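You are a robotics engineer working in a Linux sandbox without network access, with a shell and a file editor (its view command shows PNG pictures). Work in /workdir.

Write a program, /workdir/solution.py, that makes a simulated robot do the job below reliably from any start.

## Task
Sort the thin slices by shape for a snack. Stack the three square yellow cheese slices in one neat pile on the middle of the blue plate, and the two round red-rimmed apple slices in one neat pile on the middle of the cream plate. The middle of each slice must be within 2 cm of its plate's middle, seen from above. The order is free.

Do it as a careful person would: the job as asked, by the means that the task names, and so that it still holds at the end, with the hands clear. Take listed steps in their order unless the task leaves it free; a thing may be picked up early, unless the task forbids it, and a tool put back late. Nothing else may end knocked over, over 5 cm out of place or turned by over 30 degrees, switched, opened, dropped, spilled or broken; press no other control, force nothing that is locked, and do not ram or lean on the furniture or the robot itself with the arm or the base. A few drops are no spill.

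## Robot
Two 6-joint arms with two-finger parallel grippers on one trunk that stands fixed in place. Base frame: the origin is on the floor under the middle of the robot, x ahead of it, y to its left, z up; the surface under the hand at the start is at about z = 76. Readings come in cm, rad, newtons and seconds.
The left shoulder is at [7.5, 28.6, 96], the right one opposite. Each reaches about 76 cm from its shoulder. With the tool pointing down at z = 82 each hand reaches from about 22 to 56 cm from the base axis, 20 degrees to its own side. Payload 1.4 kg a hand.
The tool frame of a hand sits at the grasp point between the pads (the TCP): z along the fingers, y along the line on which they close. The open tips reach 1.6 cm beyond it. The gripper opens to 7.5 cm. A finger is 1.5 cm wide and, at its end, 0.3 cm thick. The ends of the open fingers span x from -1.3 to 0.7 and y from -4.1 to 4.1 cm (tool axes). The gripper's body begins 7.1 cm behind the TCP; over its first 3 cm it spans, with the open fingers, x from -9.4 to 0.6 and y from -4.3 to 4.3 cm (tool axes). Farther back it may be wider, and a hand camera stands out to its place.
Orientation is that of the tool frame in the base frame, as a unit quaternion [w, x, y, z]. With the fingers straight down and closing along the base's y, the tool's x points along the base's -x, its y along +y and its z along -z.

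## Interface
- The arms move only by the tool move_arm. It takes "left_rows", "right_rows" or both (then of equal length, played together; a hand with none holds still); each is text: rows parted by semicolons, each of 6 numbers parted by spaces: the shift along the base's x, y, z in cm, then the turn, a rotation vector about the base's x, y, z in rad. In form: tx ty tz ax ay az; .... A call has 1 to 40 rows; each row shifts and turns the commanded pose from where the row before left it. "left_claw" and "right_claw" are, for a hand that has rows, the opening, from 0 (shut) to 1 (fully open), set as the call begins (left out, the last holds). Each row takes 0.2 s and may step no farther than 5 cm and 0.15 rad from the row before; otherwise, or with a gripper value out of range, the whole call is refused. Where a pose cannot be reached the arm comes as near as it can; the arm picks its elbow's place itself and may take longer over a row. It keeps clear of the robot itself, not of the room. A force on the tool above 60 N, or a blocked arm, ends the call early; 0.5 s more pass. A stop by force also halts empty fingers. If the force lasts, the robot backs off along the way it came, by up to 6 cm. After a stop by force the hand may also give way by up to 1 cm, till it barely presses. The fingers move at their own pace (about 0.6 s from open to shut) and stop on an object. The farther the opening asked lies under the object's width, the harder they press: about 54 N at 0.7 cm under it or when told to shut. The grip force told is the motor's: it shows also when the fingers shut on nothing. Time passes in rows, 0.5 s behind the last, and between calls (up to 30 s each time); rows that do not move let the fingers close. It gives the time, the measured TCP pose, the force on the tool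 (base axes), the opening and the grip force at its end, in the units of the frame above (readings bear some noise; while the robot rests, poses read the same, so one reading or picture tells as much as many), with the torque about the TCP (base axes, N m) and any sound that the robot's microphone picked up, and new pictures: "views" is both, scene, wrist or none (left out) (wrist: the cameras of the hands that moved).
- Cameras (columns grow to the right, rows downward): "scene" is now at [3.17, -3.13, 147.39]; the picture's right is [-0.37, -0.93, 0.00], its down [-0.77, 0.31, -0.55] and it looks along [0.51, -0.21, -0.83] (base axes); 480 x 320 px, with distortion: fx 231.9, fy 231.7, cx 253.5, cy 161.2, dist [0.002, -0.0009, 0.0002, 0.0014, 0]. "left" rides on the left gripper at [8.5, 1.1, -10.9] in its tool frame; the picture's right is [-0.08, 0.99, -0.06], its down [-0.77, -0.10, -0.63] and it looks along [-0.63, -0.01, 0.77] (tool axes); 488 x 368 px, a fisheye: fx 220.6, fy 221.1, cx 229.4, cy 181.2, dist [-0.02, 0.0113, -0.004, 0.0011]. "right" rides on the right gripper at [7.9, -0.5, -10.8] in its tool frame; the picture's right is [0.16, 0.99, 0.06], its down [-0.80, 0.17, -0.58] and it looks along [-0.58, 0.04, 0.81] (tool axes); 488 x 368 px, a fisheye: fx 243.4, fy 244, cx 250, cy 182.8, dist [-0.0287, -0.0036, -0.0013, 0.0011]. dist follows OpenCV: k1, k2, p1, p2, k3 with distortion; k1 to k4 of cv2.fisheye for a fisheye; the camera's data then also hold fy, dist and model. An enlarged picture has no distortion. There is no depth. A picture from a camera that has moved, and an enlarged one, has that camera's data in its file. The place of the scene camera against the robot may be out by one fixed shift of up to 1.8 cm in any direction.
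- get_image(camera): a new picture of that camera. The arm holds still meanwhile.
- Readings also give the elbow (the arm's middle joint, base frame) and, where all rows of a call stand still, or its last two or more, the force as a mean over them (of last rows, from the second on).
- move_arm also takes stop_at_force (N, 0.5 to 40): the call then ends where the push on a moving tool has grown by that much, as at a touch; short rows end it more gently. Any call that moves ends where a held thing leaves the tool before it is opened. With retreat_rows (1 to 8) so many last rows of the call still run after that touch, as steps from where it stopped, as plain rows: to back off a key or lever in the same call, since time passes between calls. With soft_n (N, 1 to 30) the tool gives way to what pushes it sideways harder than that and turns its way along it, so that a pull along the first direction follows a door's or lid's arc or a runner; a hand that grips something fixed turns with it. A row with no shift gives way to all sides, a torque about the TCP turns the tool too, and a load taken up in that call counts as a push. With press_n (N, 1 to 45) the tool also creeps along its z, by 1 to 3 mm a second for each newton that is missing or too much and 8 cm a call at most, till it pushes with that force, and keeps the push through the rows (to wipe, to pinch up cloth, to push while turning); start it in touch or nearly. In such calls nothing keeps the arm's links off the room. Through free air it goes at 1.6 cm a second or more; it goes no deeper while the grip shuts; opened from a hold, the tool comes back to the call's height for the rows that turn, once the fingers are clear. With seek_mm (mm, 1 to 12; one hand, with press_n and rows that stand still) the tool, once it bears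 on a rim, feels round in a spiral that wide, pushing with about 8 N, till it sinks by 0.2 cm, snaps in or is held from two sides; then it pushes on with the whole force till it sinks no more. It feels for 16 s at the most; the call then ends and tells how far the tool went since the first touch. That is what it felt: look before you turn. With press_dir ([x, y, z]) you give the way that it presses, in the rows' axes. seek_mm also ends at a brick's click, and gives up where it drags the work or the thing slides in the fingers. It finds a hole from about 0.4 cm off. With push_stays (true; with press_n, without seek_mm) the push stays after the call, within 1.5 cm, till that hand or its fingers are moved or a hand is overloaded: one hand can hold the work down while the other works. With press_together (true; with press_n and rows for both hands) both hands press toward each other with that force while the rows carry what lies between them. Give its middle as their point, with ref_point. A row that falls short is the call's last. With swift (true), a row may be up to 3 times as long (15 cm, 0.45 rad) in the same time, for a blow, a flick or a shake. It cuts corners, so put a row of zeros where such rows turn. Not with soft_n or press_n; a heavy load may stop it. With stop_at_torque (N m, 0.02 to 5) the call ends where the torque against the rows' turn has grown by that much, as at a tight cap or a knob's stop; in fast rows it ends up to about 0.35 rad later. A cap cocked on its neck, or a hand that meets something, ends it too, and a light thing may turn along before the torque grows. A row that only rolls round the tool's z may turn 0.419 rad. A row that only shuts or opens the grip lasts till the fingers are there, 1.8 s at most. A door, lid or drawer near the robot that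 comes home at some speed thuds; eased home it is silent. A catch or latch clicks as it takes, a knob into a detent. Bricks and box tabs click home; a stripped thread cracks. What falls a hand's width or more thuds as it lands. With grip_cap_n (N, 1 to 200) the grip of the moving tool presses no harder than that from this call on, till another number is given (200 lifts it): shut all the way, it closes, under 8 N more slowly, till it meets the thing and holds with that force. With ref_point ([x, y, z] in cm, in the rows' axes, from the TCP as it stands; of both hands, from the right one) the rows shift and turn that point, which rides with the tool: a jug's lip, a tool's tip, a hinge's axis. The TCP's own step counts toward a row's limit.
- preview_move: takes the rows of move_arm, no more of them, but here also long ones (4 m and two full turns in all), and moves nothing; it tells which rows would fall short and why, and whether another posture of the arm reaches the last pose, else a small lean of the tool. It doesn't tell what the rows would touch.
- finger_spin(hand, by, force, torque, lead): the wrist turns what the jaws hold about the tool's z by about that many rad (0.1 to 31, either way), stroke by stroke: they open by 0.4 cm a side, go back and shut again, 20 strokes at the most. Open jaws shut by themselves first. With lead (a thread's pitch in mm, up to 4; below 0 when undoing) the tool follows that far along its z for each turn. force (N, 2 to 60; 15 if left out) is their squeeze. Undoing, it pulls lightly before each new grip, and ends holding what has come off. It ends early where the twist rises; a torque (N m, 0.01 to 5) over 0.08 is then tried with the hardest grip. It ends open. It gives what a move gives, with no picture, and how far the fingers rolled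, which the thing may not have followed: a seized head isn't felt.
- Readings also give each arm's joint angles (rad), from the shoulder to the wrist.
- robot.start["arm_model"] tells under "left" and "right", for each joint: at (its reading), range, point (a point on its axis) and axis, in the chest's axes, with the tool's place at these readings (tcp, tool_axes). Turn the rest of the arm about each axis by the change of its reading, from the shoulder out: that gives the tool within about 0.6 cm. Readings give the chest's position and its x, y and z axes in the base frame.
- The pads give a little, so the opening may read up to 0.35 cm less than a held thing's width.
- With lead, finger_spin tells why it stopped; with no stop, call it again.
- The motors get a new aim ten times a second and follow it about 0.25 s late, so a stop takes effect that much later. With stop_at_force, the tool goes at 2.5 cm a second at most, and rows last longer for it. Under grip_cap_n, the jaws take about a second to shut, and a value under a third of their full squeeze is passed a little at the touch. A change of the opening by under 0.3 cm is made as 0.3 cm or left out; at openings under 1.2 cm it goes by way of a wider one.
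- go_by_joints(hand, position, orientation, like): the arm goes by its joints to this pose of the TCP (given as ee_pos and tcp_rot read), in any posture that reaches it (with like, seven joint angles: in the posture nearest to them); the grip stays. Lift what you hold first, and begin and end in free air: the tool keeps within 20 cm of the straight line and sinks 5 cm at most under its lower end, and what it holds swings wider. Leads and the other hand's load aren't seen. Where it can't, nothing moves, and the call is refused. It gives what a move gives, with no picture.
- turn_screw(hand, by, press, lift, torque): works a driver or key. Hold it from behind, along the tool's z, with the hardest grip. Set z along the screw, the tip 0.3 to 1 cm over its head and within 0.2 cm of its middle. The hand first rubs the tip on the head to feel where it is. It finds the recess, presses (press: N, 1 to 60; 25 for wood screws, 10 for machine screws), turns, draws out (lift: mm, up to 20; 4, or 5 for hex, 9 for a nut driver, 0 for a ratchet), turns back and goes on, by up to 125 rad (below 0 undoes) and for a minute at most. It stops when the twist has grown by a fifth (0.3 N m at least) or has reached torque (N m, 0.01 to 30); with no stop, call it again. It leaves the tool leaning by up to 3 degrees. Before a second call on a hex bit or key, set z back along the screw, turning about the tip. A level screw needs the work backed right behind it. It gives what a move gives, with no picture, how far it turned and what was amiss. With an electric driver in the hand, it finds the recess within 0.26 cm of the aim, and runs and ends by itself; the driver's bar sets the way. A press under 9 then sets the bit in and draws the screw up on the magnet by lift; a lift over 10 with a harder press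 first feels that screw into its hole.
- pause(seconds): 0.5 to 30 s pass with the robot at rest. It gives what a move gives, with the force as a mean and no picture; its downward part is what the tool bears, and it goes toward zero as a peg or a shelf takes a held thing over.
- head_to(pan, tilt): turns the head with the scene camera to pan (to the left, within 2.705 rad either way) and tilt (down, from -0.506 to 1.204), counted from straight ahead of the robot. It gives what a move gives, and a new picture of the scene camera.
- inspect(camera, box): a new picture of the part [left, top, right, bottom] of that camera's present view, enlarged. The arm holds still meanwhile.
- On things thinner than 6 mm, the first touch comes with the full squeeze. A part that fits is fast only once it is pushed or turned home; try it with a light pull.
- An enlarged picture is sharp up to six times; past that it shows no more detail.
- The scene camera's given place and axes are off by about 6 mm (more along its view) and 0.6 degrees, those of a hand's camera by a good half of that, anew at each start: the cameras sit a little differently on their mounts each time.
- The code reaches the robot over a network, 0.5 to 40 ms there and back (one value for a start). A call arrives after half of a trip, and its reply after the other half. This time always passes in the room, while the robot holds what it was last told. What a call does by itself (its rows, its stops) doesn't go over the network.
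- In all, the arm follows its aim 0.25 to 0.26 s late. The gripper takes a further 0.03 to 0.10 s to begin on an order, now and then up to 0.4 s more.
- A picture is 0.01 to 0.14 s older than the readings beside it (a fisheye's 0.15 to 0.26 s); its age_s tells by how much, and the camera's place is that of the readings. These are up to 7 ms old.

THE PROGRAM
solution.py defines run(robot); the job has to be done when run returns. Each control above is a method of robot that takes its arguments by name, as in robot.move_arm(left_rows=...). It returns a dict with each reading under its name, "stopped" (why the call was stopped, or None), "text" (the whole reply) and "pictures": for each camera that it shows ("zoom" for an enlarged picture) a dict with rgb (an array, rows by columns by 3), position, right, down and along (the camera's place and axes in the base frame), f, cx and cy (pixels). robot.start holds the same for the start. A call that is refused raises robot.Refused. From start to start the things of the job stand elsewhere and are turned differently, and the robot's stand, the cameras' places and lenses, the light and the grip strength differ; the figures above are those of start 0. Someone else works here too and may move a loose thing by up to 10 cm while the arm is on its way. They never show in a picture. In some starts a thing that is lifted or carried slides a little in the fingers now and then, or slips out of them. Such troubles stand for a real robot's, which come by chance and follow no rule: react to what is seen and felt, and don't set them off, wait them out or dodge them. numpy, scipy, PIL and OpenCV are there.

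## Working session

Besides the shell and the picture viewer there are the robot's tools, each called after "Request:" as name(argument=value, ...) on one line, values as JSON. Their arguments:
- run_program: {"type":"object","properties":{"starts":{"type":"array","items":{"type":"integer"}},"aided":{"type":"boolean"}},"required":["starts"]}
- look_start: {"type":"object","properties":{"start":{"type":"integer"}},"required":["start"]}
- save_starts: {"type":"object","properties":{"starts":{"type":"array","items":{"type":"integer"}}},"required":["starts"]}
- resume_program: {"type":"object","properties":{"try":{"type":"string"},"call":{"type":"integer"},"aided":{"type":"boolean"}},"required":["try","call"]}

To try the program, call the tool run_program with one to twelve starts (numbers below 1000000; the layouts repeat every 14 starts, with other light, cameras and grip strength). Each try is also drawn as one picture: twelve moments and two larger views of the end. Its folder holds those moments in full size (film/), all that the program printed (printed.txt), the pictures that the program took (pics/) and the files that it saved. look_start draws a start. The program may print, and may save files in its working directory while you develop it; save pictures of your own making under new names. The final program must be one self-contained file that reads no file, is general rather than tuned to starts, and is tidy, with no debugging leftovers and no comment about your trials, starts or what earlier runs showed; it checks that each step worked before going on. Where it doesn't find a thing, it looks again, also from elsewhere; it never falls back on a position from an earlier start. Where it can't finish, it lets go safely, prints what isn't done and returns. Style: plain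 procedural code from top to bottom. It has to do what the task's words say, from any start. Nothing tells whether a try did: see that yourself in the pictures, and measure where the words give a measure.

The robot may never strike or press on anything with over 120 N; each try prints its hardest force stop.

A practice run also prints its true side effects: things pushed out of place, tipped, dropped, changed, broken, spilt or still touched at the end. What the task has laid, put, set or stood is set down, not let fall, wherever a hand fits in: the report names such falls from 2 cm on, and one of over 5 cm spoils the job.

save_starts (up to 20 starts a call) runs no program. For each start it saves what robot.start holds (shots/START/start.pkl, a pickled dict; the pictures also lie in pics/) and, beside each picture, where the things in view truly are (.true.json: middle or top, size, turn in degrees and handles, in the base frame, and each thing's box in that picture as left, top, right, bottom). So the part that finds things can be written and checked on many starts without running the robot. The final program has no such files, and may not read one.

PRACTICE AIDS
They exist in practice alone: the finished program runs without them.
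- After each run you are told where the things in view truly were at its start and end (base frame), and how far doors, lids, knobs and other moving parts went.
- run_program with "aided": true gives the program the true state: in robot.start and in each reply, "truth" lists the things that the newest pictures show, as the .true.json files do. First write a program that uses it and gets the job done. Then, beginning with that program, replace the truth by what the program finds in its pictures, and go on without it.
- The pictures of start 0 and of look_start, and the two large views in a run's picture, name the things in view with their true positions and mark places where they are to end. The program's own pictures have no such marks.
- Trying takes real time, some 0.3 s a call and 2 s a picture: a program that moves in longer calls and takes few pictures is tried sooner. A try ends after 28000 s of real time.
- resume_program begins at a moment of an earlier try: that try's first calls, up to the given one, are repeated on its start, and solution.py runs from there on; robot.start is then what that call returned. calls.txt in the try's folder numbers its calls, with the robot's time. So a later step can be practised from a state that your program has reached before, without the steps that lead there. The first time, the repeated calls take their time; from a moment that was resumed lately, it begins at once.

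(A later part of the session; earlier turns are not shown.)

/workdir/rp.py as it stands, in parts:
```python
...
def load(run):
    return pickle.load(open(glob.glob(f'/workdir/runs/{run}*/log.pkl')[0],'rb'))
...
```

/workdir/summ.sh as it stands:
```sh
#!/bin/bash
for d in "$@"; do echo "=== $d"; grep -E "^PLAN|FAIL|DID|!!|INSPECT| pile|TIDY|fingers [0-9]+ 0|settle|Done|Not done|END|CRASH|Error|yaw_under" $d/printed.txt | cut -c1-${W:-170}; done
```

```bash
cd /workdir && cat runs/013_start10/printed.txt | cut -c1-230 | head -150
```

```text
SURVEY 4 ap(23.7,-10.6,0.90 y0 t0 s1.00 v1.0 r71) ap(29.6,7.4,0.90 y0 t0 s0.98 v1.0 r73) ch(33.3,15.7,0.80 y110 t0 s1.00 v1.0 r73) ch(33.3,-1.9,0.80 y156 t0 s1.00 v1.0 r71) bl(55.7,7.8,1.83 y0 t0 s1.00 v1.0 r86) ch(31.1,-16.7,0.80
PLAN 2.4s ('right', 'ap(29.6,7.4,0.90 y0 t0 s0.98 v1.0 r73)', 'cost 0.8 hd 60 pitch 10 puthd 15', None)
 look 7 21s r tip [29.47  6.99  8.19] hd 59 pt 9 off -77.45 skew [-1.21  0.57] w 7.50 
       ch(31.4,16.0,0.99 y113 t0 s1.00 v0.9 r25) ap(28.3,7.9,0.73 y0 t0 s1.00 v1.0 r21) ch(32.4,-1.1,0.78 y159 t0 s1.00 v1.0 r20) bl(52.7,10.6,1.83 y0 t0 s0.77 v0.5 r32)
PLAN 0.6s ('right', 'ap(28.3,7.9,0.73 y0 t0 s1.00 v1.0 r21)', 'cost 0.7 hd 75 pitch 10 puthd 15', None)
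 look 12 28s r tip [28.17  7.45  1.79] hd 75 pt 10 off -77.28 skew [-1.89 -0.01] w 7.50 
       ch(31.5,16.3,0.89 y113 t0 s1.00 v1.0 r22) ap(28.4,8.2,0.81 y0 t0 s1.00 v1.0 r15) ch(32.4,-1.5,0.80 y69 t0 s0.88 v0.5 r12)
   settle 15 5 True [ 0.06  0.11 -0.    0.25 -0.1  -0.17] [2.0, 1.8, 1.2, -0.9, -0.6]
 look 20 38s r tip [28.22  7.54  0.18] hd 75 pt 10 off -77.22 skew [-2.05  0.06] w 7.50 
       ap(28.6,8.1,0.89 y0 t0 s1.00 v1.0 r14) ch(31.8,16.3,0.88 y113 t0 s0.98 v1.0 r21) ch(32.6,-1.6,0.80 y69 t0 s0.90 v0.5 r11) ch(15.4,16.8,0.16 y88 t0 s0.76 v0.8 r24)
 look 22 40s r tip [28.34  7.49  0.19] hd 75 pt 9 off -77.22 skew [-2.12  0.16] w 7.50 
       ap(28.7,8.1,0.91 y0 t0 s1.00 v1.0 r14) ch(31.9,16.3,0.88 y113 t0 s0.98 v1.0 r21) ch(32.6,-1.6,0.80 y69 t0 s0.94 v0.5 r11) ch(15.5,16.5,0.19 y88 t0 s0.77 v0.9 r23)
 fingers 24 0.0 -> 6.08 3.3
 look 25 44s r tip [28.34  7.5   0.18] hd 75 pt 9 off -77.22 skew [-2.18  0.11] w 6.08 ('held', array([-0.06,  0.  ,  1.06]), array([0.04, 0.07]))
       ch(31.9,16.3,0.82 y113 t0 s0.98 v0.9 r21) ch(32.6,-1.6,0.80 y69 t0 s0.87 v0.5 r11)
 look 30 54s r tip [ 45.85 -15.68   4.95] hd 16 pt 9 off -76.93 skew [-0.87  1.  ] w 6.08 ('held', array([-0.07,  0.04,  1.16]), array([ 1.  , -1.46]))
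       cr(45.4,-15.6,1.76 y0 t0 s1.00 v0.8 r16) bl(53.9,7.1,1.83 y0 t0 s0.76 v0.6 r31)
 look 36 62s r tip [ 44.92 -15.88   1.93] hd 15 pt 11 off -76.97 skew [-0.35  0.92] w 6.08 ('held', array([-0.08, -0.03,  1.18]), array([-0.99, -0.18]))
       cr(45.4,-15.4,1.78 y0 t0 s1.00 v0.8 r15) bl(54.7,8.5,1.83 y0 t0 s0.97 v0.5 r30)
 look 39 66s r tip [ 44.76 -15.58   2.25] hd 15 pt 10 off -76.93 skew [-0.25  0.9 ] w 6.08 ('held', array([-0.06,  0.01,  1.17]), array([-0.12, -0.11]))
       cr(45.3,-15.3,1.73 y0 t0 s1.00 v0.8 r15) bl(54.3,8.7,1.83 y0 t0 s1.00 v0.5 r31)
 look 43 71s r tip [ 44.59 -15.33   0.72] hd 15 pt 9 off -76.93 skew [-0.18  0.88] w 6.08 ('held', array([-0.1 ,  0.  ,  1.18]), array([0.03, 0.08]))
       cr(45.3,-15.2,1.77 y0 t0 s1.00 v0.8 r14) bl(54.6,9.0,1.83 y0 t0 s1.00 v0.5 r30)
 fingers 45 1.0 -> 7.48 0.1
 look 49 79s r tip [ 44.47 -15.51   6.65] hd 15 pt 9 off -76.94 skew [-0.05  0.99] w 7.48 
       ch(32.1,-2.6,0.80 y70 t0 s1.00 v0.6 r25) ap(45.2,-15.2,1.28 y0 t0 s1.00 v1.0 r19) cr(45.3,-15.3,1.77 y0 t0 s1.00 v0.9 r19) bl(54.5,8.9,1.83 y0 t0 s1.00 v0.5 r33)
 TIDY True apple [-0.13  0.09  1.34] yaw 180
SURVEY 52 ap(23.7,-10.6,0.90 y0 t0 s1.00 v1.0 r71) ap(45.9,-15.3,2.00 y0 t0 s1.00 v1.0 r82) ch(33.4,15.7,0.80 y110 t0 s1.00 v1.0 r73) ch(33.3,-1.9,0.80 y156 t0 s1.00 v1.0 r71) bl(55.8,7.8,1.83 y0 t0 s1.00 v1.0 r86) ch(31.1,-16.7,0
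PLAN 1.5s ('right', 'ap(23.7,-10.6,0.90 y0 t0 s1.00 v1.0 r71)', 'cost 1.5 hd 60 pitch -5 puthd 60', None)
 look 55 93s r tip [ 23.29 -11.58   7.24] hd 60 pt -5 off -77.12 skew [-0.97 -0.14] w 7.48 
       ap(22.4,-10.1,0.77 y0 t0 s1.00 v1.0 r21) ap(43.3,-13.8,2.00 y0 t0 s1.00 v1.0 r32) ch(29.9,-15.8,0.75 y101 t0 s1.00 v1.0 r22) ch(31.2,-1.4,1.03 y159 t0 s1.00 v1.0 r27)
PLAN 0.0s None
FAIL approach 55
SURVEY 58 ap(23.7,-10.7,0.90 y0 t0 s1.00 v1.0 r71) ap(45.9,-15.3,2.00 y0 t0 s1.00 v1.0 r82) ch(33.4,15.8,0.80 y110 t0 s1.00 v1.0 r73) ch(33.3,-1.9,0.80 y156 t0 s1.00 v1.0 r71) bl(55.8,7.8,1.83 y0 t0 s1.00 v1.0 r86) ch(31.1,-16.7,0
PLAN 1.6s ('left', 'ch(33.3,-1.9,0.80 y156 t0 s1.00 v1.0 r71)', 'cost 1.8 hd -24 pitch 25 puthd -30', None)
 look 61 108s l tip [32.97 -1.51  8.14] hd -24 pt 26 off -77.16 skew [-0.46 -1.52] w 7.50 
       ap(22.9,-9.9,0.90 y0 t0 s1.00 v0.6 r21) cr(44.9,-15.7,1.83 y0 t0 s1.00 v0.9 r34) ch(32.7,-1.9,0.78 y154 t0 s0.94 v1.0 r19) bl(55.4,6.9,1.83 y0 t0 s0.98 v0.6 r36) ch(29.8,-15.4,0.97 y94 t0 s0.98 v1.0 r26)
PLAN 0.1s ('left', 'ch(32.7,-1.9,0.78 y154 t0 s0.94 v1.0 r19)', 'cost 1.9 hd -26 pitch 25 puthd -30', None)
 look 66 115s l tip [32.35 -1.84  1.89] hd -26 pt 25 off -76.95 skew [-0.79 -1.46] w 7.50 
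       ap(22.8,-10.2,0.90 y0 t0 s1.00 v0.7 r17) ch(30.0,-16.6,0.80 y96 t0 s0.98 v1.0 r24) cr(45.3,-16.1,1.83 y0 t0 s1.00 v0.6 r32) ch(32.8,-2.1,0.77 y154 t0 s0.89 v1.0 r16)
 look 69 119s l tip [32.63 -2.04  1.76] hd -26 pt 25 off -76.87 skew [-0.63 -1.13] w 7.50 
       ap(22.9,-10.5,0.90 y0 t0 s1.00 v0.6 r17) cr(45.5,-16.4,1.83 y0 t0 s1.00 v0.6 r32) ch(30.0,-16.9,0.81 y96 t0 s0.98 v1.0 r24) ch(33.0,-2.4,0.69 y154 t0 s0.97 v1.0 r16)
 look 74 126s l tip [32.64 -2.1   0.12] hd -26 pt 25 off -76.83 skew [-0.59 -1.03] w 7.50 
       cr(45.2,-16.1,1.83 y0 t0 s1.00 v0.5 r32) ch(29.9,-16.7,0.89 y97 t0 s0.97 v1.0 r23) ap(22.9,-10.5,0.90 y0 t0 s0.87 v0.6 r16) ch(33.0,-2.4,0.72 y155 t0 s0.92 v1.0 r15)
 fingers 76 0.0 -> 5.16 3.1
 look 77 131s l tip [32.7  -2.17  0.06] hd -26 pt 25 off -76.87 skew [-0.48 -1.12] w 5.16 ('held', array([0.06, 0.  , 1.3 ]), array([-0.07,  0.02]))
       ap(22.9,-10.4,0.90 y0 t0 s1.00 v0.6 r16) cr(45.3,-16.2,1.83 y0 t0 s0.97 v0.6 r31) ch(29.9,-16.6,0.84 y97 t0 s0.98 v1.0 r23)
 look 82 141s l tip [54.99  7.03  4.83] hd -30 pt 25 off -76.72 skew [ 0.25 -0.99] w 5.16 ('held', array([ 0.09, -0.01,  1.31]), array([-0.59, -1.48]))
       ap(44.8,-12.5,2.00 y0 t0 s1.00 v0.7 r31) cr(44.9,-14.5,1.83 y0 t0 s1.00 v0.5 r30) bl(54.9,7.8,1.83 y0 t0 s0.98 v0.7 r16)
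   settle 84 7 True [ 0.17  0.05  0.14 -0.02 -0.33 -0.04] [1.5, 0.6, -1.6, -0.5, -1.3, -2.1, -1.9]
 look 91 152s l tip [54.4   7.98  1.87] hd -30 pt 24 off -76.80 skew [ 0.16 -0.59] w 5.16 ('held', array([0.04, 0.  , 1.31]), array([0.51, 1.1 ]))
       cr(44.7,-14.6,1.83 y0 t0 s1.00 v0.5 r31) bl(54.8,7.5,1.85 y0 t0 s0.94 v0.9 r15) ap(44.4,-12.5,2.00 y0 t0 s1.00 v0.6 r29)
 look 95 157s l tip [54.56  7.61  2.22] hd -29 pt 25 off -76.79 skew [ 0.13 -0.59] w 5.16 ('held', array([ 0.06, -0.01,  1.32]), array([-0.39, -0.18]))
       cr(44.7,-14.7,1.83 y0 t0 s1.00 v0.5 r30) bl(54.8,7.5,1.84 y0 t0 s0.95 v0.9 r15) ap(44.3,-12.6,2.00 y0 t0 s0.97 v0.5 r28)
   settle 96 7 True [-0.01  0.07 -0.15 -0.07 -0.02  0.01] [1.3, 1.4, -0.4, -0.2, -1.9, -2.0, -2.3]
 look 103 167s l tip [54.43  7.7   0.98] hd -30 pt 24 off -76.80 skew [ 0.2  -0.55] w 5.16 ('held', array([ 0.04, -0.06,  1.36]), array([0.44, 0.14]))
       cr(44.7,-14.6,1.83 y0 t0 s1.00 v0.5 r30) bl(54.8,7.5,1.84 y0 t0 s0.95 v0.8 r14)
 fingers 105 1.0 -> 7.46 0.0
 look 109 175s l tip [54.01  7.94  5.79] hd -30 pt 23 off -76.75 skew [ 0.42 -0.52] w 7.46 
       ch(54.4,7.9,1.49 y150 t0 s1.00 v1.0 r17) cr(44.8,-14.7,1.83 y0 t0 s1.00 v0.6 r32) ap(44.5,-13.0,2.00 y0 t0 s0.98 v0.8 r30) bl(54.8,7.7,1.84 y0 t0 s0.95 v0.9 r18)
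 TIDY True cheese [-0.43  0.22  1.49] yaw 150
SURVEY 114 ap(23.7,-10.7,0.90 y0 t0 s1.00 v1.0 r71) ap(45.9,-15.4,2.00 y0 t0 s1.00 v1.0 r82) ch(33.4,15.8,0.80 y110 t0 s1.00 v1.0 r73) ch(54.9,8.0,2.00 y153 t0 s0.95 v1.0 r82) bl(55.8,7.8,1.83 y0 t0 s1.00 v1.0 r86) ch(31.2,-16.7,0
PLAN 1.4s ('right', 'ap(23.7,-10.7,0.90 y0 t0 s1.00 v1.0 r71)', 'cost 2.0 hd 45 pitch -20 puthd 90', None)
 look 117 192s r tip [ 23.19 -11.65   7.46] hd 45 pt -20 off -77.05 skew [-1.06 -0.14] w 7.48 
       ap(22.1,-10.2,0.89 y0 t0 s1.00 v1.0 r21) ch(29.6,-15.9,0.80 y101 t0 s1.00 v0.7 r23)
PLAN 0.5s ('right', 'ap(22.1,-10.2,0.89 y0 t0 s1.00 v1.0 r21)', 'cost 2.2 hd 45 pitch -20 puthd 90', None)
 look 123 200s r tip [ 21.43 -10.82   1.82] hd 45 pt -20 off -76.87 skew [-1.15 -0.48] w 7.48 
       ap(22.4,-10.2,0.88 y0 t0 s1.00 v1.0 r16) ch(29.7,-15.9,0.80 y100 t0 s1.00 v0.6 r19)
 look 126 203s r tip [ 21.76 -10.86   1.73] hd 45 pt -20 off -76.87 skew [-1.29 -0.59] w 7.48 
       ch(29.8,-15.9,0.80 y100 t0 s1.00 v0.7 r18) ap(22.4,-10.2,0.90 y0 t0 s1.00 v1.0 r15)
 look 134 212s r tip [ 21.75 -10.91   0.16] hd 45 pt -20 off -76.86 skew [-1.29 -0.66] w 7.48 
       ch(29.8,-15.9,0.80 y100 t0 s1.00 v0.7 r17) ap(22.4,-10.2,0.90 y0 t0 s1.00 v1.0 r14)
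 fingers 136 0.0 -> 6.11 5.5
 look 137 216s r tip [ 21.76 -10.89   0.15] hd 45 pt -20 off -76.86 skew [-1.29 -0.66] w 6.11 ('held', array([-0.11,  0.  ,  1.07]), array([-0.,  0.]))
       ch(29.8,-16.0,0.80 y100 t0 s1.00 v0.8 r17)
 look 142 226s r tip [ 46.4  -16.59   4.83] hd 90 pt -19 off -76.85 skew [-1.27 -0.62] w 6.11 ('held', array([-0.1 ,  0.01,  1.22]), array([-3.93, -0.12]))
       cr(45.3,-15.6,1.59 y0 t0 s1.00 v0.8 r18) ch(30.8,-17.5,1.28 y100 t0 s1.00 v1.0 r24)
 look 146 231s r tip [ 45.28 -16.59   2.77] hd 90 pt -23 off -76.85 skew [-0.96 -0.93] w 6.11 ('held', array([-0.1 , -0.01,  1.2 ]), array([-1.41, -0.14]))
       ch(30.5,-17.2,0.99 y100 t0 s1.00 v1.0 r22) cr(45.2,-15.2,1.55 y0 t0 s1.00 v0.6 r16)
 look 149 235s r tip [ 45.14 -16.11   2.71] hd 90 pt -24 off -76.85 skew [-0.7 -1. ] w 6.11 ('held', array([-0.05, -0.02,  1.22]), array([-1.07, -0.55]))
       ch(30.5,-17.2,1.00 y100 t0 s1.00 v1.0 r22) cr(45.1,-15.2,1.55 y0 t0 s1.00 v0.6 r16)
 look 152 238s r tip [ 45.04 -16.24   1.39] hd 90 pt -25 off -76.86 skew [-0.42 -1.04] w 6.11 ('held', array([-0.01, -0.07,  1.08]), array([-1.38, -1.16]))
       ch(30.5,-17.2,0.99 y100 t0 s1.00 v1.0 r21) cr(45.1,-15.1,1.55 y0 t0 s1.00 v0.6 r15)
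 fingers 154 1.0 -> 7.5 0.2
 look 158 246s r tip [ 44.84 -16.66   6.48] hd 90 pt -26 off -76.83 skew [-1.05 -1.2 ] w 7.50 
       ap(45.1,-15.4,2.13 y0 t0 s1.00 v1.0 r19) ch(30.5,-17.3,1.08 y100 t0 s1.00 v1.0 r24) cr(45.3,-15.5,1.64 y0 t0 s1.00 v0.8 r20)
 TIDY True apple [-0.11  0.01  2.32] yaw 45
SURVEY 163 ch(33.5,15.8,0.80 y110 t0 s1.00 v1.0 r73) ch(54.9,8.0,2.00 y152 t0 s0.91 v1.0 r82) bl(55.9,7.8,1.83 y0 t0 s1.00 v1.0 r86) ap(46.6,-15.7,2.00 y0 t0 s1.00 v1.0 r83) ch(31.2,-16.7,0.80 y98 t0 s0.77 v1.0 r72) cr(46.6,-15.6,
PLAN 0.6s ('left', 'ch(33.5,15.8,0.80 y110 t0 s1.00 v1.0 r73)', 'cost 2.4 hd -70 pitch 25 puthd -28', None)
 look 166 262s l tip [33.2  16.27  7.01] hd -70 pt 25 off -76.93 skew [-0.28 -0.44] w 7.46 
       ch(32.7,15.5,0.66 y108 t0 s0.98 v1.0 r19) ch(52.3,8.7,2.00 y150 t0 s0.98 v1.0 r34) bl(53.7,6.7,1.83 y0 t0 s0.83 v0.7 r34) cr(46.4,-16.0,1.83 y0 t0 s0.60 v0.8 r49)
PLAN 0.3s ('left', 'ch(32.7,15.5,0.66 y108 t0 s0.98 v1.0 r19)', 'cost 2.1 hd -72 pitch 20 puthd -30', None)
 look 173 270s l tip [32.74 15.83  1.79] hd -72 pt 20 off -76.70 skew [-0.15 -0.98] w 7.46 
       ch(52.5,8.7,2.00 y152 t0 s1.00 v0.7 r33) ch(32.9,15.5,0.77 y108 t0 s1.00 v1.0 r15) cr(46.3,-16.2,1.83 y0 t0 s0.87 v0.7 r47)
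 look 179 277s l tip [32.89 15.68  0.25] hd -72 pt 20 off -76.68 skew [-0.15 -0.91] w 7.46 
       ch(32.9,15.4,0.79 y108 t0 s1.00 v1.0 r14) ch(52.1,8.7,2.00 y149 t0 s0.97 v0.6 r30) cr(46.5,-16.7,1.83 y0 t0 s0.75 v0.6 r47)
 fingers 181 0.0 -> 5.14 4.9
 look 182 281s l tip [32.88 15.59  0.32] hd -72 pt 21 off -76.68 skew [-0.15 -0.91] w 5.14 ('held', array([0.25, 0.  , 1.26]), array([-0.24,  0.1 ]))
       ch(52.2,8.7,2.00 y150 t0 s1.00 v1.0 r32)
 look 187 291s l tip [53.52  6.76  4.66] hd -30 pt 21 off -76.75 skew [ 0.04 -0.99] w 5.14 ('held', array([ 0.09, -0.02,  1.49]), array([-1.28, -0.74]))
       cr(44.8,-15.0,1.83 y0 t0 s1.00 v0.6 r31) ch(52.9,8.6,2.00 y61 t0 s0.97 v0.6 r18) bl(54.8,7.6,1.84 y0 t0 s0.94 v0.8 r17) ap(44.7,-15.4,2.00 y0 t0 s0.84 v0.9 r31)
 yaw_under 150.3 -> 150.2
 look 191 296s l tip [54.27  7.9   3.05] hd -31 pt 19 off -76.73 skew [ 0.32 -0.78] w 5.14 ('held', array([ 0.09, -0.07,  1.5 ]), array([0.55, 0.8 ]))
       cr(44.9,-14.7,1.83 y0 t0 s1.00 v0.6 r31) bl(54.8,7.7,1.85 y0 t0 s0.98 v0.9 r16) ap(44.7,-15.5,2.00 y0 t0 s0.95 v0.7 r31)
 look 194 300s l tip [54.29  7.99  1.93] hd -30 pt 19 off -76.76 skew [ 0.28 -0.67] w 5.14 ('held', array([ 0.01, -0.07,  1.57]), array([0.21, 0.58]))
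       cr(44.8,-14.6,1.83 y0 t0 s1.00 v0.5 r31) bl(54.8,7.7,1.86 y0 t0 s0.98 v0.8 r15) ap(44.7,-15.6,2.00 y0 t0 s1.00 v0.6 r31)
 fingers 196 1.0 -> 7.5 0.0
 look 200 307s l tip [54.15  8.1   6.35] hd -30 pt 19 off -76.74 skew [ 0.55 -0.48] w 7.50 
       ap(44.6,-15.1,2.00 y0 t0 s1.00 v0.9 r33) ch(54.3,8.1,2.41 y149 t0 s1.00 v1.0 r17) cr(44.7,-14.7,1.83 y0 t0 s1.00 v0.6 r32) bl(54.7,7.7,1.85 y0 t0 s0.97 v0.9 r18)
 TIDY True cheese [-0.37  0.36  2.39] yaw 149
SURVEY 205 ch(55.8,8.2,2.00 y151 t0 s1.00 v1.0 r82) bl(56.0,7.8,1.83 y0 t0 s1.00 v1.0 r86) ap(46.7,-15.8,2.00 y0 t0 s1.00 v1.0 r83) ch(31.3,-16.8,0.80 y98 t0 s0.77 v1.0 r72) cr(46.6,-15.7,1.83 y0 t0 s0.98 v1.0 r82)
PLAN 0.3s ('right', 'ch(31.3,-16.8,0.80 y98 t0 s0.77 v1.0 r72)', 'cost 5.4 hd 8 pitch 0 puthd 60', array([34. ,  0. ,  0.8]))
 look 208 323s r tip [ 30.53 -17.27   7.07] hd 8 pt -0 off -77.19 skew [-1.27 -1.12] w 7.50 
       ch(30.0,-16.5,0.81 y101 t0 s1.00 v1.0 r20) ap(45.1,-14.4,2.05 y0 t0 s1.00 v1.0 r28)
PLAN 0.3s ('right', 'ch(30.0,-16.5,0.81 y101 t0 s1.00 v1.0 r20)', 'cost 5.5 hd 11 pitch -5 puthd 75', array([34. ,  0. ,  0.8]))
 look 214 330s r tip [ 29.35 -16.6    2.02] hd 11 pt -7 off -76.82 skew [-2.1   0.59] w 7.50 
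       ch(29.9,-16.5,0.74 y101 t0 s0.92 v1.0 r16)
 look 216 332s r tip [ 29.09 -16.65   1.71] hd 11 pt -6 off -76.78 skew [-2.29  1.15] w 7.50 
       ch(29.9,-16.5,0.74 y101 t0 s0.98 v1.0 r15)
 look 221 338s r tip [ 29.09 -16.72  -0.04] hd 11 pt -4 off -76.87 skew [-1.92  0.38] w 7.50 
       ch(29.9,-16.5,0.87 y101 t0 s0.89 v1.0 r14)
 look 224 341s r tip [ 29.15 -16.67   0.28] hd 11 pt -5 off -76.80 skew [-1.89  0.27] w 7.50 
       ch(30.0,-16.5,0.66 y101 t0 s0.86 v1.0 r14)
 look 227 344s r tip [ 29.39 -16.71   0.1 ] hd 10 pt -5 off -76.76 skew [-1.87  0.18] w 7.50 
       ch(30.1,-16.6,0.72 y101 t0 s0.88 v1.0 r14)
 fingers 229 0.0 -> 5.76 3.9
 look 230 348s r tip [ 29.36 -16.69   0.09] hd 10 pt -5 off -76.76 skew [-1.87  0.18] w 5.76 ('held', array([0.02, 0.  , 1.1 ]), array([ 0.1 , -0.12]))
       
 look 234 356s r tip [33.89 -0.9   4.71] hd 74 pt -5 off -76.76 skew [-1.87  0.18] w 5.76 ('held', array([ 0.03, -0.  ,  1.21]), array([1.33, 0.66]))
       
 look 239 363s r tip [33.78 -0.71  1.64] hd 75 pt -3 off -76.76 skew [-1.87  0.18] w 5.76 ('held', array([0.15, 0.05, 1.01]), array([ 1.79, -0.02]))
       
 look 243 367s r tip [33.86 -0.61  0.31] hd 75 pt -2 off -76.76 skew [-1.87  0.18] w 5.76 ('held', array([0.19, 0.02, 0.86]), array([-0.41,  2.47]))
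       
 look 247 372s r tip [33.94 -0.52  0.23] hd 76 pt -2 off -76.76 skew [-1.87  0.18] w 5.76 ('held', array([0.19, 0.04, 0.81]), array([ 0.27, -1.27]))
       
 fingers 249 1.0 -> 7.45 0.1
 look 252 380s r tip [33.13 -0.88  5.87] hd 76 pt -3 off -77.24 skew [-2.06 -0.02] w 7.46 
       ch(33.9,-0.0,0.81 y166 t0 s1.00 v1.0 r19)
SURVEY 257 ch(55.8,8.2,2.00 y151 t0 s1.00 v1.0 r82) ch(35.2,-0.3,0.80 y163 t0 s1.00 v1.0 r71) bl(56.0,7.8,1.83 y0 t0 s1.00 v1.0 r86) ap(46.6,-15.7,2.00 y0 t0 s1.00 v1.0 r83) cr(46.6,-15.7,1.83 y0 t0 s0.98 v1.0 r82)
PLAN 0.1s ('left', 'ch(35.2,-0.3,0.80 y163 t0 s1.00 v1.0 r71)', 'cost 1.8 hd -17 pitch 25 puthd -29', None)
 look 260 397s l tip [34.95 -0.29  7.17] hd -17 pt 26 off -76.92 skew [-0.6  -1.15] w 7.50 
       ch(34.3,-0.3,0.94 y161 t0 s1.00 v1.0 r18) cr(45.0,-15.8,1.83 y0 t0 s1.00 v0.9 r32) ch(55.2,7.4,2.00 y149 t0 s1.00 v0.7 r34)
PLAN 0.1s ('left', 'ch(34.3,-0.3,0.94 y161 t0 s1.00 v1.0 r18)', 'cost 1.9 hd -19 pitch 25 puthd -31', None)
 look 266 404s l tip [34.1  -0.18  1.95] hd -19 pt 25 off -76.75 skew [-0.4  -0.91] w 7.50 
       ch(34.8,-0.7,0.77 y161 t0 s0.98 v1.0 r16) cr(45.2,-16.0,1.83 y0 t0 s1.00 v0.7 r31)
 look 268 407s l tip [34.4  -0.49  1.66] hd -19 pt 25 off -76.74 skew [-0.46 -0.91] w 7.50 
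       cr(45.3,-16.0,1.83 y0 t0 s1.00 v0.7 r31) ch(34.8,-0.6,0.77 y161 t0 s0.80 v1.0 r15)
 look 272 412s l tip [34.5  -0.42  0.28] hd -19 pt 25 off -76.74 skew [-0.56 -0.93] w 7.50 
       cr(45.4,-16.0,1.83 y0 t0 s1.00 v0.7 r31) ch(34.8,-0.6,0.79 y162 t0 s0.88 v1.0 r15)
```

```bash
cd /workdir && grep -h "settle" runs/01[13]*/printed.txt | cut -c1-200 | head -90
```

```text
   settle 207 7 True [-0.06 -0.07 -0.13 -0.15  0.05  0.03] [0.2, -0.4, -0.4, -0.6, -2.3, -0.3, 1.2]
   settle 23 7 True [ 0.02 -0.18 -0.02 -0.4  -0.07 -0.02] [1.2, 2.5, 2.3, 3.1, 2.8, 2.7, 3.0]
   settle 127 6 True [-0.01 -0.04  0.05  0.01 -0.04  0.02] [1.0, 0.8, 0.7, -2.2, -0.9, -2.7]
   settle 196 5 True [ 0.15 -0.06  0.09 -0.03 -0.16  0.03] [1.7, -0.1, 1.2, -0.6, 0.5]
   settle 202 7 True [-0.01 -0.07 -0.08 -0.03  0.1  -0.24] [0.3, -0.2, -1.0, -1.3, -0.4, -1.3, -0.2]
   settle 435 6 True [ 0.13 -0.02  0.11 -0.19 -0.24 -0.28] [2.2, 0.0, -1.2, -0.4, -1.2, -2.4]
   settle 484 5 True [ 0.06  0.02  0.11 -0.03 -0.12 -0.06] [2.6, -0.4, 0.4, 1.0, -0.5]
   settle 15 5 True [ 0.06  0.11 -0.    0.25 -0.1  -0.17] [2.0, 1.8, 1.2, -0.9, -0.6]
   settle 84 7 True [ 0.17  0.05  0.14 -0.02 -0.33 -0.04] [1.5, 0.6, -1.6, -0.5, -1.3, -2.1, -1.9]
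   settle 96 7 True [-0.01  0.07 -0.15 -0.07 -0.02  0.01] [1.3, 1.4, -0.4, -0.2, -1.9, -2.0, -2.3]
   settle 31 5 True [-0.03 -0.16  0.04 -0.26  0.09 -0.03] [1.2, 1.8, -1.6, -1.7, -1.1]
   settle 107 6 True [-0.02 -0.1  -0.01 -0.17  0.09 -0.07] [2.0, 0.0, 0.1, -0.6, -2.0, -2.2]
   settle 170 7 True [ 0.05  0.02  0.18 -0.04 -0.11 -0.  ] [-0.5, -1.6, -1.3, -2.3, -2.8, -2.2, -2.4]
   settle 243 5 True [ 0.04 -0.02  0.11 -0.12 -0.21 -0.26] [0.4, -0.2, 0.2, -2.1, -0.1]
   settle 278 5 True [-0.01  0.01  0.01  0.03 -0.06  0.34] [1.8, 2.0, 0.6, 0.6, -2.1]
   settle 299 7 True [-0.38  0.15 -0.34  0.36  0.82 -0.02] [1.9, -0.8, -1.5, -0.2, -0.3, -2.6, -0.2]
   settle 307 7 True [-0.09  0.03 -0.13  0.15  0.15 -0.1 ] [-2.2, -1.6, -1.3, -0.9, 0.3, -0.4, 1.6]
   settle 347 5 True [ 0.11 -0.01  0.08 -0.09 -0.2   0.22] [2.1, 1.6, 0.5, -0.1, -0.8]
   settle 353 7 True [ 0.08 -0.15  0.23 -0.05 -0.    0.17] [0.3, 0.9, 0.2, -0.7, 0.3, -0.1, -0.8]
   settle 384 6 True [-0.06  0.17 -0.08  0.41  0.4   0.09] [1.9, 3.4, 2.8, 3.7, 4.3, 3.3]
   settle 454 7 True [-0.03  0.04  0.22 -0.08 -0.02 -0.09] [0.7, -1.1, -1.9, -1.1, 0.8, 0.0, -0.3]
   settle 493 7 True [-0.24  0.13 -0.5   0.33  0.39 -0.13] [1.5, 0.5, -1.1, -0.4, -0.3, -0.5, -0.9]
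   settle 501 7 True [-0.2   0.19 -0.62  0.25  0.41  0.12] [1.6, 0.3, -0.4, -1.4, 0.2, -1.2, -0.8]
   settle 514 6 True [ 0.05 -0.11  0.1  -0.17 -0.08 -0.07] [1.0, 1.0, -1.0, -0.6, -0.8, -1.0]
   settle 535 7 True [-0.19  0.4  -0.33  0.79  0.51  0.18] [2.2, 5.6, 5.5, 7.1, 6.0, 5.7, 5.4]
   settle 543 7 True [-0.27  0.29 -0.37  0.74  0.69  0.28] [1.5, 2.7, 3.3, 5.0, 4.7, 6.4, 8.0]
   settle 551 7 True [-0.47  0.2  -0.37  0.62  0.84  0.  ] [0.7, 2.7, 4.4, 5.0, 5.6, 7.0, 7.6]
   settle 614 7 True [-0.04  0.   -0.01  0.02  0.   -0.09] [-0.5, -0.2, -0.6, 0.4, -1.0, -2.1, 0.7]
   settle 10 6 True [ 0.02 -0.05  0.04 -0.05 -0.07 -0.09] [0.2, 1.2, -0.4, -2.3, -1.3, -1.3]
   settle 74 5 True [ 0.01  0.03  0.11  0.08 -0.42  0.27] [1.8, 0.4, 1.9, 1.0, -0.5]
   settle 120 6 True [ 0.12 -0.15  0.09 -0.17 -0.33  0.08] [1.2, 0.8, -1.0, -0.3, -0.4, -2.2]
   settle 284 7 True [-0.03  0.02 -0.04  0.04  0.23  0.11] [0.6, -0.1, -0.6, -2.3, -1.1, -2.8, -1.4]
   settle 292 6 True [-0.   -0.04 -0.02 -0.06 -0.13 -0.25] [-0.6, -1.8, -1.6, -1.5, -3.0, 0.5]
   settle 55 5 True [ 0.06  0.01 -0.12 -0.28 -0.07 -0.07] [3.4, 1.9, 4.0, 5.1, 5.2]
   settle 70 5 True [-0.1   0.03  0.07  0.24  0.04 -0.19] [0.8, 1.8, -1.2, -1.3, -0.6]
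   settle 137 7 True [ 0.04 -0.    0.12  0.07 -0.31  0.2 ] [1.0, 0.7, 0.7, -0.6, -1.7, -2.3, -2.1]
   settle 180 7 True [-0.13 -0.24 -0.38 -0.31  0.48 -0.06] [0.1, 1.4, 0.2, 0.3, 0.1, -1.5, 1.2]
   settle 215 7 True [-0.14 -0.14 -0.16 -0.23  0.04  0.04] [1.3, 3.0, 4.7, 4.9, 4.8, 5.9, 4.7]
   settle 223 7 True [-0.13 -0.13 -0.19 -0.2  -0.09  0.24] [4.4, 6.6, 8.0, 4.0, -3.4, 3.1, 5.9]
   settle 240 7 True [ 0.12  0.08  0.08  0.05 -0.36  0.23] [0.5, 1.5, -0.8, -0.7, -1.5, -1.0, -1.2]
   settle 248 7 True [-0.   -0.11 -0.37 -0.27 -0.25  0.06] [1.5, 2.9, 3.1, 3.6, 5.7, 5.3, 2.5]
   settle 256 7 True [ 0.01 -0.09 -0.4  -0.27 -0.42  0.05] [2.0, 2.3, 3.6, 4.2, 6.5, 4.6, 5.8]
   settle 264 7 True [ 0.3  -0.02 -0.63 -0.16 -1.59  0.23] [6.2, 6.6, 7.6, 8.0, 9.1, 6.6, 6.8]
   settle 302 7 True [0.01 0.   0.14 0.06 0.05 0.08] [2.3, 2.1, 0.8, -0.1, -1.7, -1.3, -1.7]
   settle 528 7 True [ 0.12 -0.02  0.21  0.05 -0.15 -0.19] [-0.5, -1.6, -1.3, -0.3, -1.0, -0.5, -0.3]
```

```bash
cd /workdir && W=200 ./summ.sh runs/013_start12 | grep -v settle | head -90
```

```text
=== runs/013_start12
PLAN 1.6s ('right', 'ap(42.0,4.2,0.90 y0 t0 s1.00 v1.0 r79)', 'cost 1.2 hd 50 pitch 20 puthd 15', None)
PLAN 0.5s ('right', 'ap(42.3,5.6,0.96 y0 t0 s1.00 v1.0 r21)', 'cost 1.2 hd 45 pitch 20 puthd 15', None)
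 fingers 21 0.0 -> 5.8 9.2
FAIL carry 25
FAIL put 44
PLAN 1.8s ('right', 'ap(37.6,0.5,0.90 y0 t0 s1.00 v1.0 r77)', 'cost 1.0 hd 55 pitch 15 puthd -15', None)
PLAN 0.1s ('right', 'ap(37.8,1.8,0.78 y0 t0 s1.00 v1.0 r21)', 'cost 1.0 hd 45 pitch 15 puthd -15', None)
 fingers 62 0.0 -> 6.13 4.4
 TIDY True apple [0.35 0.07 1.41] yaw 0
PLAN 1.3s ('right', 'ap(34.2,-16.1,0.90 y0 t0 s0.94 v1.0 r82)', 'cost 1.4 hd 38 pitch 10 puthd -15', None)
PLAN 0.6s ('right', 'ap(34.3,-15.4,0.93 y0 t0 s1.00 v1.0 r21)', 'cost 1.4 hd 45 pitch 15 puthd -15', None)
 fingers 116 0.0 -> 5.82 9.1
 TIDY True apple [-0.46  0.02  2.28] yaw 120
PLAN 0.6s ('left', 'ch(31.6,-5.9,0.80 y31 t0 s1.00 v1.0 r75)', 'cost 2.4 hd -59 pitch 30 puthd -30', None)
PLAN 0.3s ('left', 'ch(31.4,-6.9,0.70 y32 t0 s1.00 v1.0 r19)', 'cost 2.4 hd -58 pitch 30 puthd -30', None)
 fingers 156 0.0 -> 5.71 5.6
 TIDY True cheese [-0.19  0.11  1.51] yaw 60
PLAN 0.5s ('left', 'ch(46.4,20.1,0.80 y24 t0 s1.00 v1.0 r84)', 'cost 2.6 hd -66 pitch 30 puthd -31', None)
PLAN 0.2s ('left', 'ch(47.1,20.4,0.71 y25 t0 s1.00 v1.0 r19)', 'cost 2.9 hd -65 pitch 30 puthd -29', None)
 fingers 207 0.0 -> 5.71 7.6
 yaw_under 60.9 -> 59.2
 TIDY True cheese [-0.14  0.26  2.32] yaw 59
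PLAN 0.3s ('right', 'ch(39.2,-27.6,0.80 y103 t0 s0.98 v1.0 r83)', 'cost 4.8 hd 13 pitch 0 puthd 60', array([34. , -2. ,  0.8]))
PLAN 0.3s ('right', 'ch(39.5,-27.7,0.80 y104 t0 s1.00 v1.0 r21)', 'cost 4.8 hd 14 pitch 0 puthd 60', array([34. , -2. ,  0.8]))
 fingers 251 0.0 -> 5.78 3.5
PLAN 0.1s ('left', 'ch(33.8,-3.3,0.80 y150 t0 s1.00 v1.0 r75)', 'cost 3.6 hd -120 pitch 30 puthd -33', None)
PLAN 0.1s ('left', 'ch(33.8,-4.1,0.80 y150 t0 s0.98 v1.0 r19)', 'cost 3.5 hd -120 pitch 30 puthd -33', None)
 fingers 291 0.0 -> 5.7 7.2
 yaw_under 57.5 -> 59.2
 TIDY True cheese [-0.12  0.08  3.07] yaw 60
INSPECT cheese
 TIDY False cheese [-1.49  1.    4.12] yaw 150
 pile cheese {'cheese': 5, 'apple': 2} {'cheese'} set() [array([-1.49,  1.  ,  4.12])]
PLAN 0.1s ('left', 'ch(56.7,2.8,4.05 y150 t0 s0.98 v1.0 r14)', 'cost -22.9 hd -30 pitch 30 puthd -75', array([34. , -2. ,  0.8]))
PLAN 0.1s ('left', 'ch(57.8,2.1,3.36 y60 t0 s1.00 v1.0 r20)', 'cost -22.3 hd -30 pitch 30 puthd -75', array([34. , -2. ,  0.8]))
 fingers 370 0.0 -> 5.7 7.4
INSPECT cheese
 TIDY True cheese [-0.14  0.19  2.33] yaw 58
 pile cheese {'cheese': 2, 'apple': 2} set() set() [array([-0.14,  0.19,  2.33])]
PLAN 0.1s ('left', 'ch(34.8,-1.2,0.80 y104 t0 s1.00 v0.5 r83)', 'cost 3.3 hd 14 pitch 30 puthd -32', None)
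PLAN 0.1s ('left', 'ch(34.2,-2.2,0.83 y15 t0 s1.00 v1.0 r18)', 'cost 2.5 hd -75 pitch 30 puthd -31', None)
PLAN 0.1s ('left', 'ch(34.2,-1.9,0.79 y15 t0 s0.98 v1.0 r19)', 'cost 2.8 hd -75 pitch 30 puthd -31', None)
 fingers 439 0.0 -> 5.76 3.2
 yaw_under 58.7 -> 58.0
 TIDY True cheese [-0.29  0.19  3.13] yaw 58
INSPECT cheese
 TIDY False cheese [-1.57  0.96  4.  ] yaw 148
 pile cheese {'cheese': 4, 'apple': 2} {'cheese'} set() [array([-1.57,  0.96,  4.  ])]
PLAN 0.1s ('left', 'ch(56.6,2.9,3.96 y148 t0 s0.97 v1.0 r14)', 'cost -23.0 hd -32 pitch 30 puthd -75', array([34. , -2. ,  0.8]))
PLAN 0.1s ('left', 'ch(57.5,2.4,3.36 y58 t0 s1.00 v1.0 r20)', 'cost -22.6 hd -32 pitch 30 puthd -75', array([34. , -2. ,  0.8]))
 fingers 522 0.0 -> 5.74 4.6
INSPECT cheese
 TIDY True cheese [-0.15  0.31  2.27] yaw 58
 pile cheese {'cheese': 2, 'apple': 2} set() set() [array([-0.15,  0.31,  2.27])]
PLAN 0.1s ('left', 'ch(34.9,-1.4,0.80 y103 t0 s1.00 v0.5 r83)', 'cost 3.3 hd 13 pitch 30 puthd -32', None)
PLAN 0.1s ('left', 'ch(34.4,-2.4,0.82 y14 t0 s1.00 v1.0 r18)', 'cost 2.4 hd -76 pitch 30 puthd -31', None)
PLAN 0.1s ('left', 'ch(34.5,-2.2,0.80 y14 t0 s1.00 v1.0 r19)', 'cost 2.6 hd -76 pitch 30 puthd -31', None)
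 fingers 606 0.0 -> 5.7 7.2
 yaw_under 59.1 -> 58.3
 TIDY True cheese [0.07 0.17 3.12] yaw 58
INSPECT cheese
 TIDY True cheese [-0.42  0.39  3.09] yaw 57
 pile cheese {'cheese': 3, 'apple': 2} set() set() [array([-0.42,  0.39,  3.09])]
Done: 3 cheese slices are piled on the blue plate.
Done: 2 apple slices are piled on the cream plate.
END calls 658 time 1008.0
```

```bash
cd /workdir && python3 - <<'E'
import json,glob,collections
c=collections.Counter()
for f in glob.glob('shots/*/pics/000_scene.true.json'):
    for t in json.load(open(f))['things']:
        c[(t['name'],str(t.get('size')))]+=1
for k,v in sorted(c.items()): print(k,v)
E
sed -n 15,28p runs/013_start12/calls.txt; grep -h "fingers [0-9]* 0.0" runs/01[13]*/printed.txt | awk '{print $5,$6}' | sort | tr '\n' ';'; grep -n -i -E "cap|grip|squee" runs/00[789]*/printed.txt runs/010*/printed.txt | head -60
```

```text
('apple slice', '[6.4, 6.4, 0.9]') 148
('raclette cheese slice', '[5.8, 5.2, 0.8]') 222
('side plate', '[19.0, 19.0, 2.2]') 148
15 28.6 s move_arm
16 29.6 s move_arm
17 30.5 s move_arm
18 31.9 s move_arm
19 32.6 s move_arm
20 35.0 s move_arm
21 35.8 s move_arm
22 36.5 s move_arm
23 38.5 s move_arm
24 39.9 s move_arm
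25 41.2 s move_arm
26 42.6 s move_arm
27 43.7 s move_arm
28 45.2 s move_arm
5.1 7.7;5.12 7.6;5.14 3.1;5.14 3.3;5.14 3.5;5.14 4.9;5.14 7.3;5.15 5.2;5.15 6.9;5.15 7.7;5.16 3.1;5.17 3.4;5.7 7.2;5.7 7.2;5.7 7.4;5.71 5.6;5.71 7.6;5.71 8.4;5.72 4.5;5.74 4.0;5.74 4.6;5.75 3.4;5.76 3.2;5.76 3.9;5.77 3.5;5.77 3.6;5.78 3.5;5.8 9.2;5.82 9.1;5.87 8.0;5.94 5.4;5.96 6.3;5.98 4.5;6.01 5.9;6.08 3.3;6.08 3.9;6.08 4.2;6.1 3.2;6.1 5.1;6.11 5.5;6.12 4.3;6.12 4.4;6.12 5.2;6.13 4.4;6.14 4.5;runs/010_start1/printed.txt:13:GRIP cheese 5.8 mode 0 dz 0.15 1.9s -0.05 3.2N | 0.8s -0.05 3.5N | 0.7s -0.05 3.5N
runs/010_start1/printed.txt:14:GRIP cheese 5.8 mode 1 dz 0.15 1.9s -0.09 8.5N | 0.8s -0.09 9.0N | 0.7s -0.09 8.7N
runs/010_start1/printed.txt:15:GRIP cheese 5.8 mode 2 dz 0.15 1.1s -0.16 24.3N | 0.7s -0.16 24.3N | 0.8s -0.16 24.9N
runs/010_start1/printed.txt:16:GRIP cheese 5.8 mode 3 dz 0.20 1.9s 0.00 5.5N | 0.7s 0.00 6.2N | 0.8s 0.00 5.1N
runs/010_start1/printed.txt:28:GRIP apple 6.4 mode 0 dz 0.77 5.3s -6.40 8.7N | 0.7s -6.40 9.0N | 0.7s -6.40 8.8N
runs/010_start1/printed.txt:29:GRIP apple 6.4 mode 1 dz 0.79 1.5s -0.44 0.0N | 0.7s -0.44 0.0N | 0.7s -0.44 0.1N
runs/010_start1/printed.txt:30:GRIP apple 6.4 mode 2 dz 0.78 1.0s -0.35 0.1N | 0.7s -0.35 0.0N | 0.7s -0.35 0.1N
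runs/010_start1/printed.txt:31:GRIP apple 6.4 mode 3 dz 0.78 5.2s -6.40 0.1N | 0.7s -6.40 0.0N | 0.7s -6.40 0.0N
runs/010_start1/printed.txt:73:GRIP cheese 5.2 mode 0 dz 0.34 2.3s -0.03 3.2N | 0.8s -0.03 3.1N | 0.7s -0.03 3.2N
runs/010_start1/printed.txt:74:GRIP cheese 5.2 mode 1 dz 0.34 2.3s -0.06 4.7N | 0.8s -0.06 4.9N | 0.7s -0.06 4.7N
runs/010_start1/printed.txt:75:GRIP cheese 5.2 mode 2 dz 0.34 1.1s -0.16 24.7N | 0.8s -0.16 24.4N | 0.7s -0.16 23.9N
runs/010_start1/printed.txt:76:GRIP cheese 5.2 mode 3 dz 0.34 2.3s -0.03 3.2N | 0.7s -0.03 2.7N | 0.8s -0.03 3.1N
runs/010_start2/printed.txt:13:GRIP cheese 5.2 mode 0 dz 0.16 2.9s -0.09 7.4N | 0.7s -0.09 7.1N | 0.7s -0.09 7.6N
runs/010_start2/printed.txt:14:GRIP cheese 5.2 mode 1 dz 0.16 2.1s -0.06 3.1N | 0.7s -0.06 2.9N | 0.8s -0.06 3.0N
runs/010_start2/printed.txt:15:GRIP cheese 5.2 mode 2 dz 0.16 0.9s -0.13 14.6N | 0.8s -0.13 14.4N | 0.7s -0.13 14.3N
runs/010_start2/printed.txt:16:GRIP cheese 5.2 mode 3 dz 0.16 2.4s -0.06 4.3N | 0.7s -0.06 4.3N | 0.7s -0.06 4.5N
runs/010_start2/printed.txt:28:GRIP apple 6.4 mode 0 dz 0.29 1.7s -0.41 4.8N | 0.7s -0.41 4.1N | 0.8s -0.41 4.8N
runs/010_start2/printed.txt:29:GRIP apple 6.4 mode 1 dz 0.29 1.8s -0.41 4.4N | 0.7s -0.41 3.8N | 0.7s -0.41 4.5N
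runs/010_start2/printed.txt:31:GRIP apple 6.4 mode 2 dz 0.28 1.5s -0.37 0.1N | 0.7s -0.37 0.0N | 0.7s -0.37 0.1N
runs/010_start2/printed.txt:32:GRIP apple 6.4 mode 3 dz 0.27 2.1s -0.70 8.2N | 1.3s -0.70 6.8N | 0.8s -0.70 6.7N
runs/010_start2/printed.txt:58:GRIP apple 6.4 mode 0 dz 0.27 1.6s -0.33 4.0N | 0.7s -0.33 4.0N | 0.7s -0.33 3.7N
runs/010_start2/printed.txt:59:GRIP apple 6.4 mode 1 dz 0.27 1.5s -0.33 3.6N | 0.7s -0.33 3.6N | 0.8s -0.33 3.9N
runs/010_start2/printed.txt:61:GRIP apple 6.4 mode 2 dz 0.27 1.6s -0.37 5.4N | 0.8s -0.37 4.7N | 0.7s -0.37 4.8N
runs/010_start2/printed.txt:62:GRIP apple 6.4 mode 3 dz 0.27 1.6s -0.30 3.6N | 0.7s -0.30 4.4N | 0.8s -0.30 4.2N
runs/010_start2/printed.txt:85:GRIP cheese 5.2 mode 0 dz 0.40 2.3s -0.09 6.6N | 0.8s -0.09 6.7N | 0.7s -0.09 7.0N
runs/010_start2/printed.txt:86:GRIP cheese 5.2 mode 1 dz 0.52 2.1s -0.06 2.5N | 1.2s -0.09 6.5N | 0.8s -0.09 6.1N
runs/010_start2/printed.txt:87:GRIP cheese 5.2 mode 2 dz 0.52 1.0s -0.17 16.7N | 0.7s -0.17 17.5N | 0.7s -0.17 17.6N
runs/010_start2/printed.txt:88:GRIP cheese 5.2 mode 3 dz 0.52 2.3s -0.06 2.9N | 0.7s -0.06 3.3N | 0.8s -0.06 3.2N
runs/010_start3/printed.txt:13:GRIP cheese 5.8 mode 0 dz 0.32 1.7s -0.05 3.2N | 0.7s -0.05 3.1N | 0.7s -0.05 3.5N
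runs/010_start3/printed.txt:14:GRIP cheese 5.8 mode 1 dz 0.36 1.9s -0.09 8.3N | 0.7s -0.09 9.0N | 0.7s -0.09 8.4N
runs/010_start3/printed.txt:15:GRIP cheese 5.8 mode 2 dz 0.36 1.6s -0.16 18.4N | 0.7s -0.16 18.3N | 0.7s -0.16 18.4N
runs/010_start3/printed.txt:16:GRIP cheese 5.8 mode 3 dz 0.36 1.7s -0.05 3.2N | 0.7s -0.05 2.9N | 0.7s -0.05 3.2N
runs/010_start3/printed.txt:44:GRIP cheese 5.8 mode 0 dz 0.24 1.9s -0.09 8.9N | 0.7s -0.09 8.4N | 0.7s -0.09 8.3N
runs/010_start3/printed.txt:45:GRIP cheese 5.8 mode 1 dz 0.24 2.0s -0.05 3.0N | 0.7s -0.05 3.4N | 0.7s -0.05 3.2N
runs/010_start3/printed.txt:46:GRIP cheese 5.8 mode 2 dz 0.24 1.1s -0.16 17.9N | 0.7s -0.16 18.7N | 0.7s -0.16 18.6N
runs/010_start3/printed.txt:47:GRIP cheese 5.8 mode 3 dz 0.24 1.9s -0.03 2.8N | 0.8s -0.03 2.8N | 0.7s -0.03 2.9N
runs/010_start3/printed.txt:59:GRIP apple 6.4 mode 0 dz 0.29 1.7s -0.39 4.8N | 0.7s -0.39 4.9N | 0.7s -0.39 4.9N
runs/010_start3/printed.txt:61:GRIP apple 6.4 mode 1 dz 0.34 1.8s -0.49 9.2N | 1.5s -0.44 0.1N | 0.7s -0.44 0.1N
runs/010_start3/printed.txt:62:GRIP apple 6.4 mode 2 dz 0.34 0.9s -0.34 0.1N | 0.7s -0.34 0.0N | 0.7s -0.34 0.1N
runs/010_start3/printed.txt:63:GRIP apple 6.4 mode 3 dz 0.34 1.9s -0.79 3.2N | 0.7s -0.79 3.3N | 0.7s -0.79 3.6N
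runs/010_start3/printed.txt:86:GRIP cheese 5.2 mode 0 dz 0.16 2.4s -0.03 4.0N | 0.7s -0.03 3.4N | 0.7s -0.03 3.7N
runs/010_start3/printed.txt:87:GRIP cheese 5.2 mode 1 dz 0.16 2.1s -0.03 5.0N | 0.7s -0.03 4.8N | 0.7s -0.03 4.1N
runs/010_start3/printed.txt:88:GRIP cheese 5.2 mode 2 dz 0.17 0.9s -0.13 20.0N | 0.8s -0.13 20.4N | 0.7s -0.13 19.3N
runs/010_start3/printed.txt:89:GRIP cheese 5.2 mode 3 dz 0.17 2.1s -0.03 5.1N | 0.7s -0.03 5.1N | 0.7s -0.03 4.9N
runs/010_start4/printed.txt:13:GRIP cheese 5.2 mode 0 dz 0.30 2.8s -0.08 6.9N | 0.8s -0.08 7.2N | 0.7s -0.08 7.0N
runs/010_start4/printed.txt:14:GRIP cheese 5.2 mode 1 dz 0.30 2.3s -0.03 2.7N | 0.8s -0.03 2.9N | 0.7s -0.03 3.1N
runs/010_start4/printed.txt:15:GRIP cheese 5.2 mode 2 dz 0.30 0.9s -0.13 15.2N | 0.8s -0.13 14.5N | 0.7s -0.13 14.6N
runs/010_start4/printed.txt:16:GRIP cheese 5.2 mode 3 dz 0.30 2.3s -0.05 4.6N | 0.8s -0.05 4.0N | 0.7s -0.05 4.5N
runs/010_start4/printed.txt:39:GRIP apple 6.4 mode 0 dz 0.23 1.6s -0.26 4.0N | 0.7s -0.26 4.5N | 0.8s -0.26 4.5N
runs/010_start4/printed.txt:40:GRIP apple 6.4 mode 1 dz 0.23 1.4s -0.26 4.1N | 0.7s -0.26 4.9N | 0.8s -0.26 4.5N
runs/010_start4/printed.txt:41:GRIP apple 6.4 mode 2 dz 0.22 1.2s -0.31 6.6N | 0.7s -0.31 5.8N | 0.8s -0.31 5.6N
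runs/010_start4/printed.txt:42:GRIP apple 6.4 mode 3 dz 0.24 1.4s -0.28 10.8N | 0.7s -0.36 7.3N | 0.8s -0.36 7.1N
runs/010_start4/printed.txt:54:GRIP cheese 5.2 mode 0 dz 0.15 2.3s -0.03 3.2N | 0.8s -0.03 3.5N | 0.7s -0.03 3.6N
runs/010_start4/printed.txt:55:GRIP cheese 5.2 mode 1 dz 0.15 2.3s -0.03 4.2N | 0.8s -0.03 4.9N | 0.7s -0.03 4.5N
runs/010_start4/printed.txt:56:GRIP cheese 5.2 mode 2 dz 0.15 0.9s -0.13 19.4N | 0.8s -0.13 19.1N | 0.7s -0.13 19.0N
runs/010_start4/printed.txt:57:GRIP cheese 5.2 mode 3 dz 0.15 2.3s -0.03 4.7N | 0.8s -0.03 4.1N | 0.7s -0.03 4.5N
runs/010_start4/printed.txt:80:GRIP apple 6.4 mode 0 dz 0.38 1.6s -0.30 3.6N | 0.7s -0.30 3.5N | 0.8s -0.30 3.5N
runs/010_start4/printed.txt:81:GRIP apple 6.4 mode 1 dz 0.36 1.4s -0.31 3.6N | 0.7s -0.31 3.9N | 0.8s -0.31 4.0N
runs/010_start4/printed.txt:83:GRIP apple 6.4 mode 2 dz 0.34 1.6s -0.38 5.7N | 0.7s -0.38 5.4N | 0.8s -0.38 5.7N
runs/010_start4/printed.txt:84:GRIP apple 6.4 mode 3 dz 0.34 1.6s -0.31 3.6N | 0.7s -0.31 3.6N | 0.8s -0.31 3.4N
```

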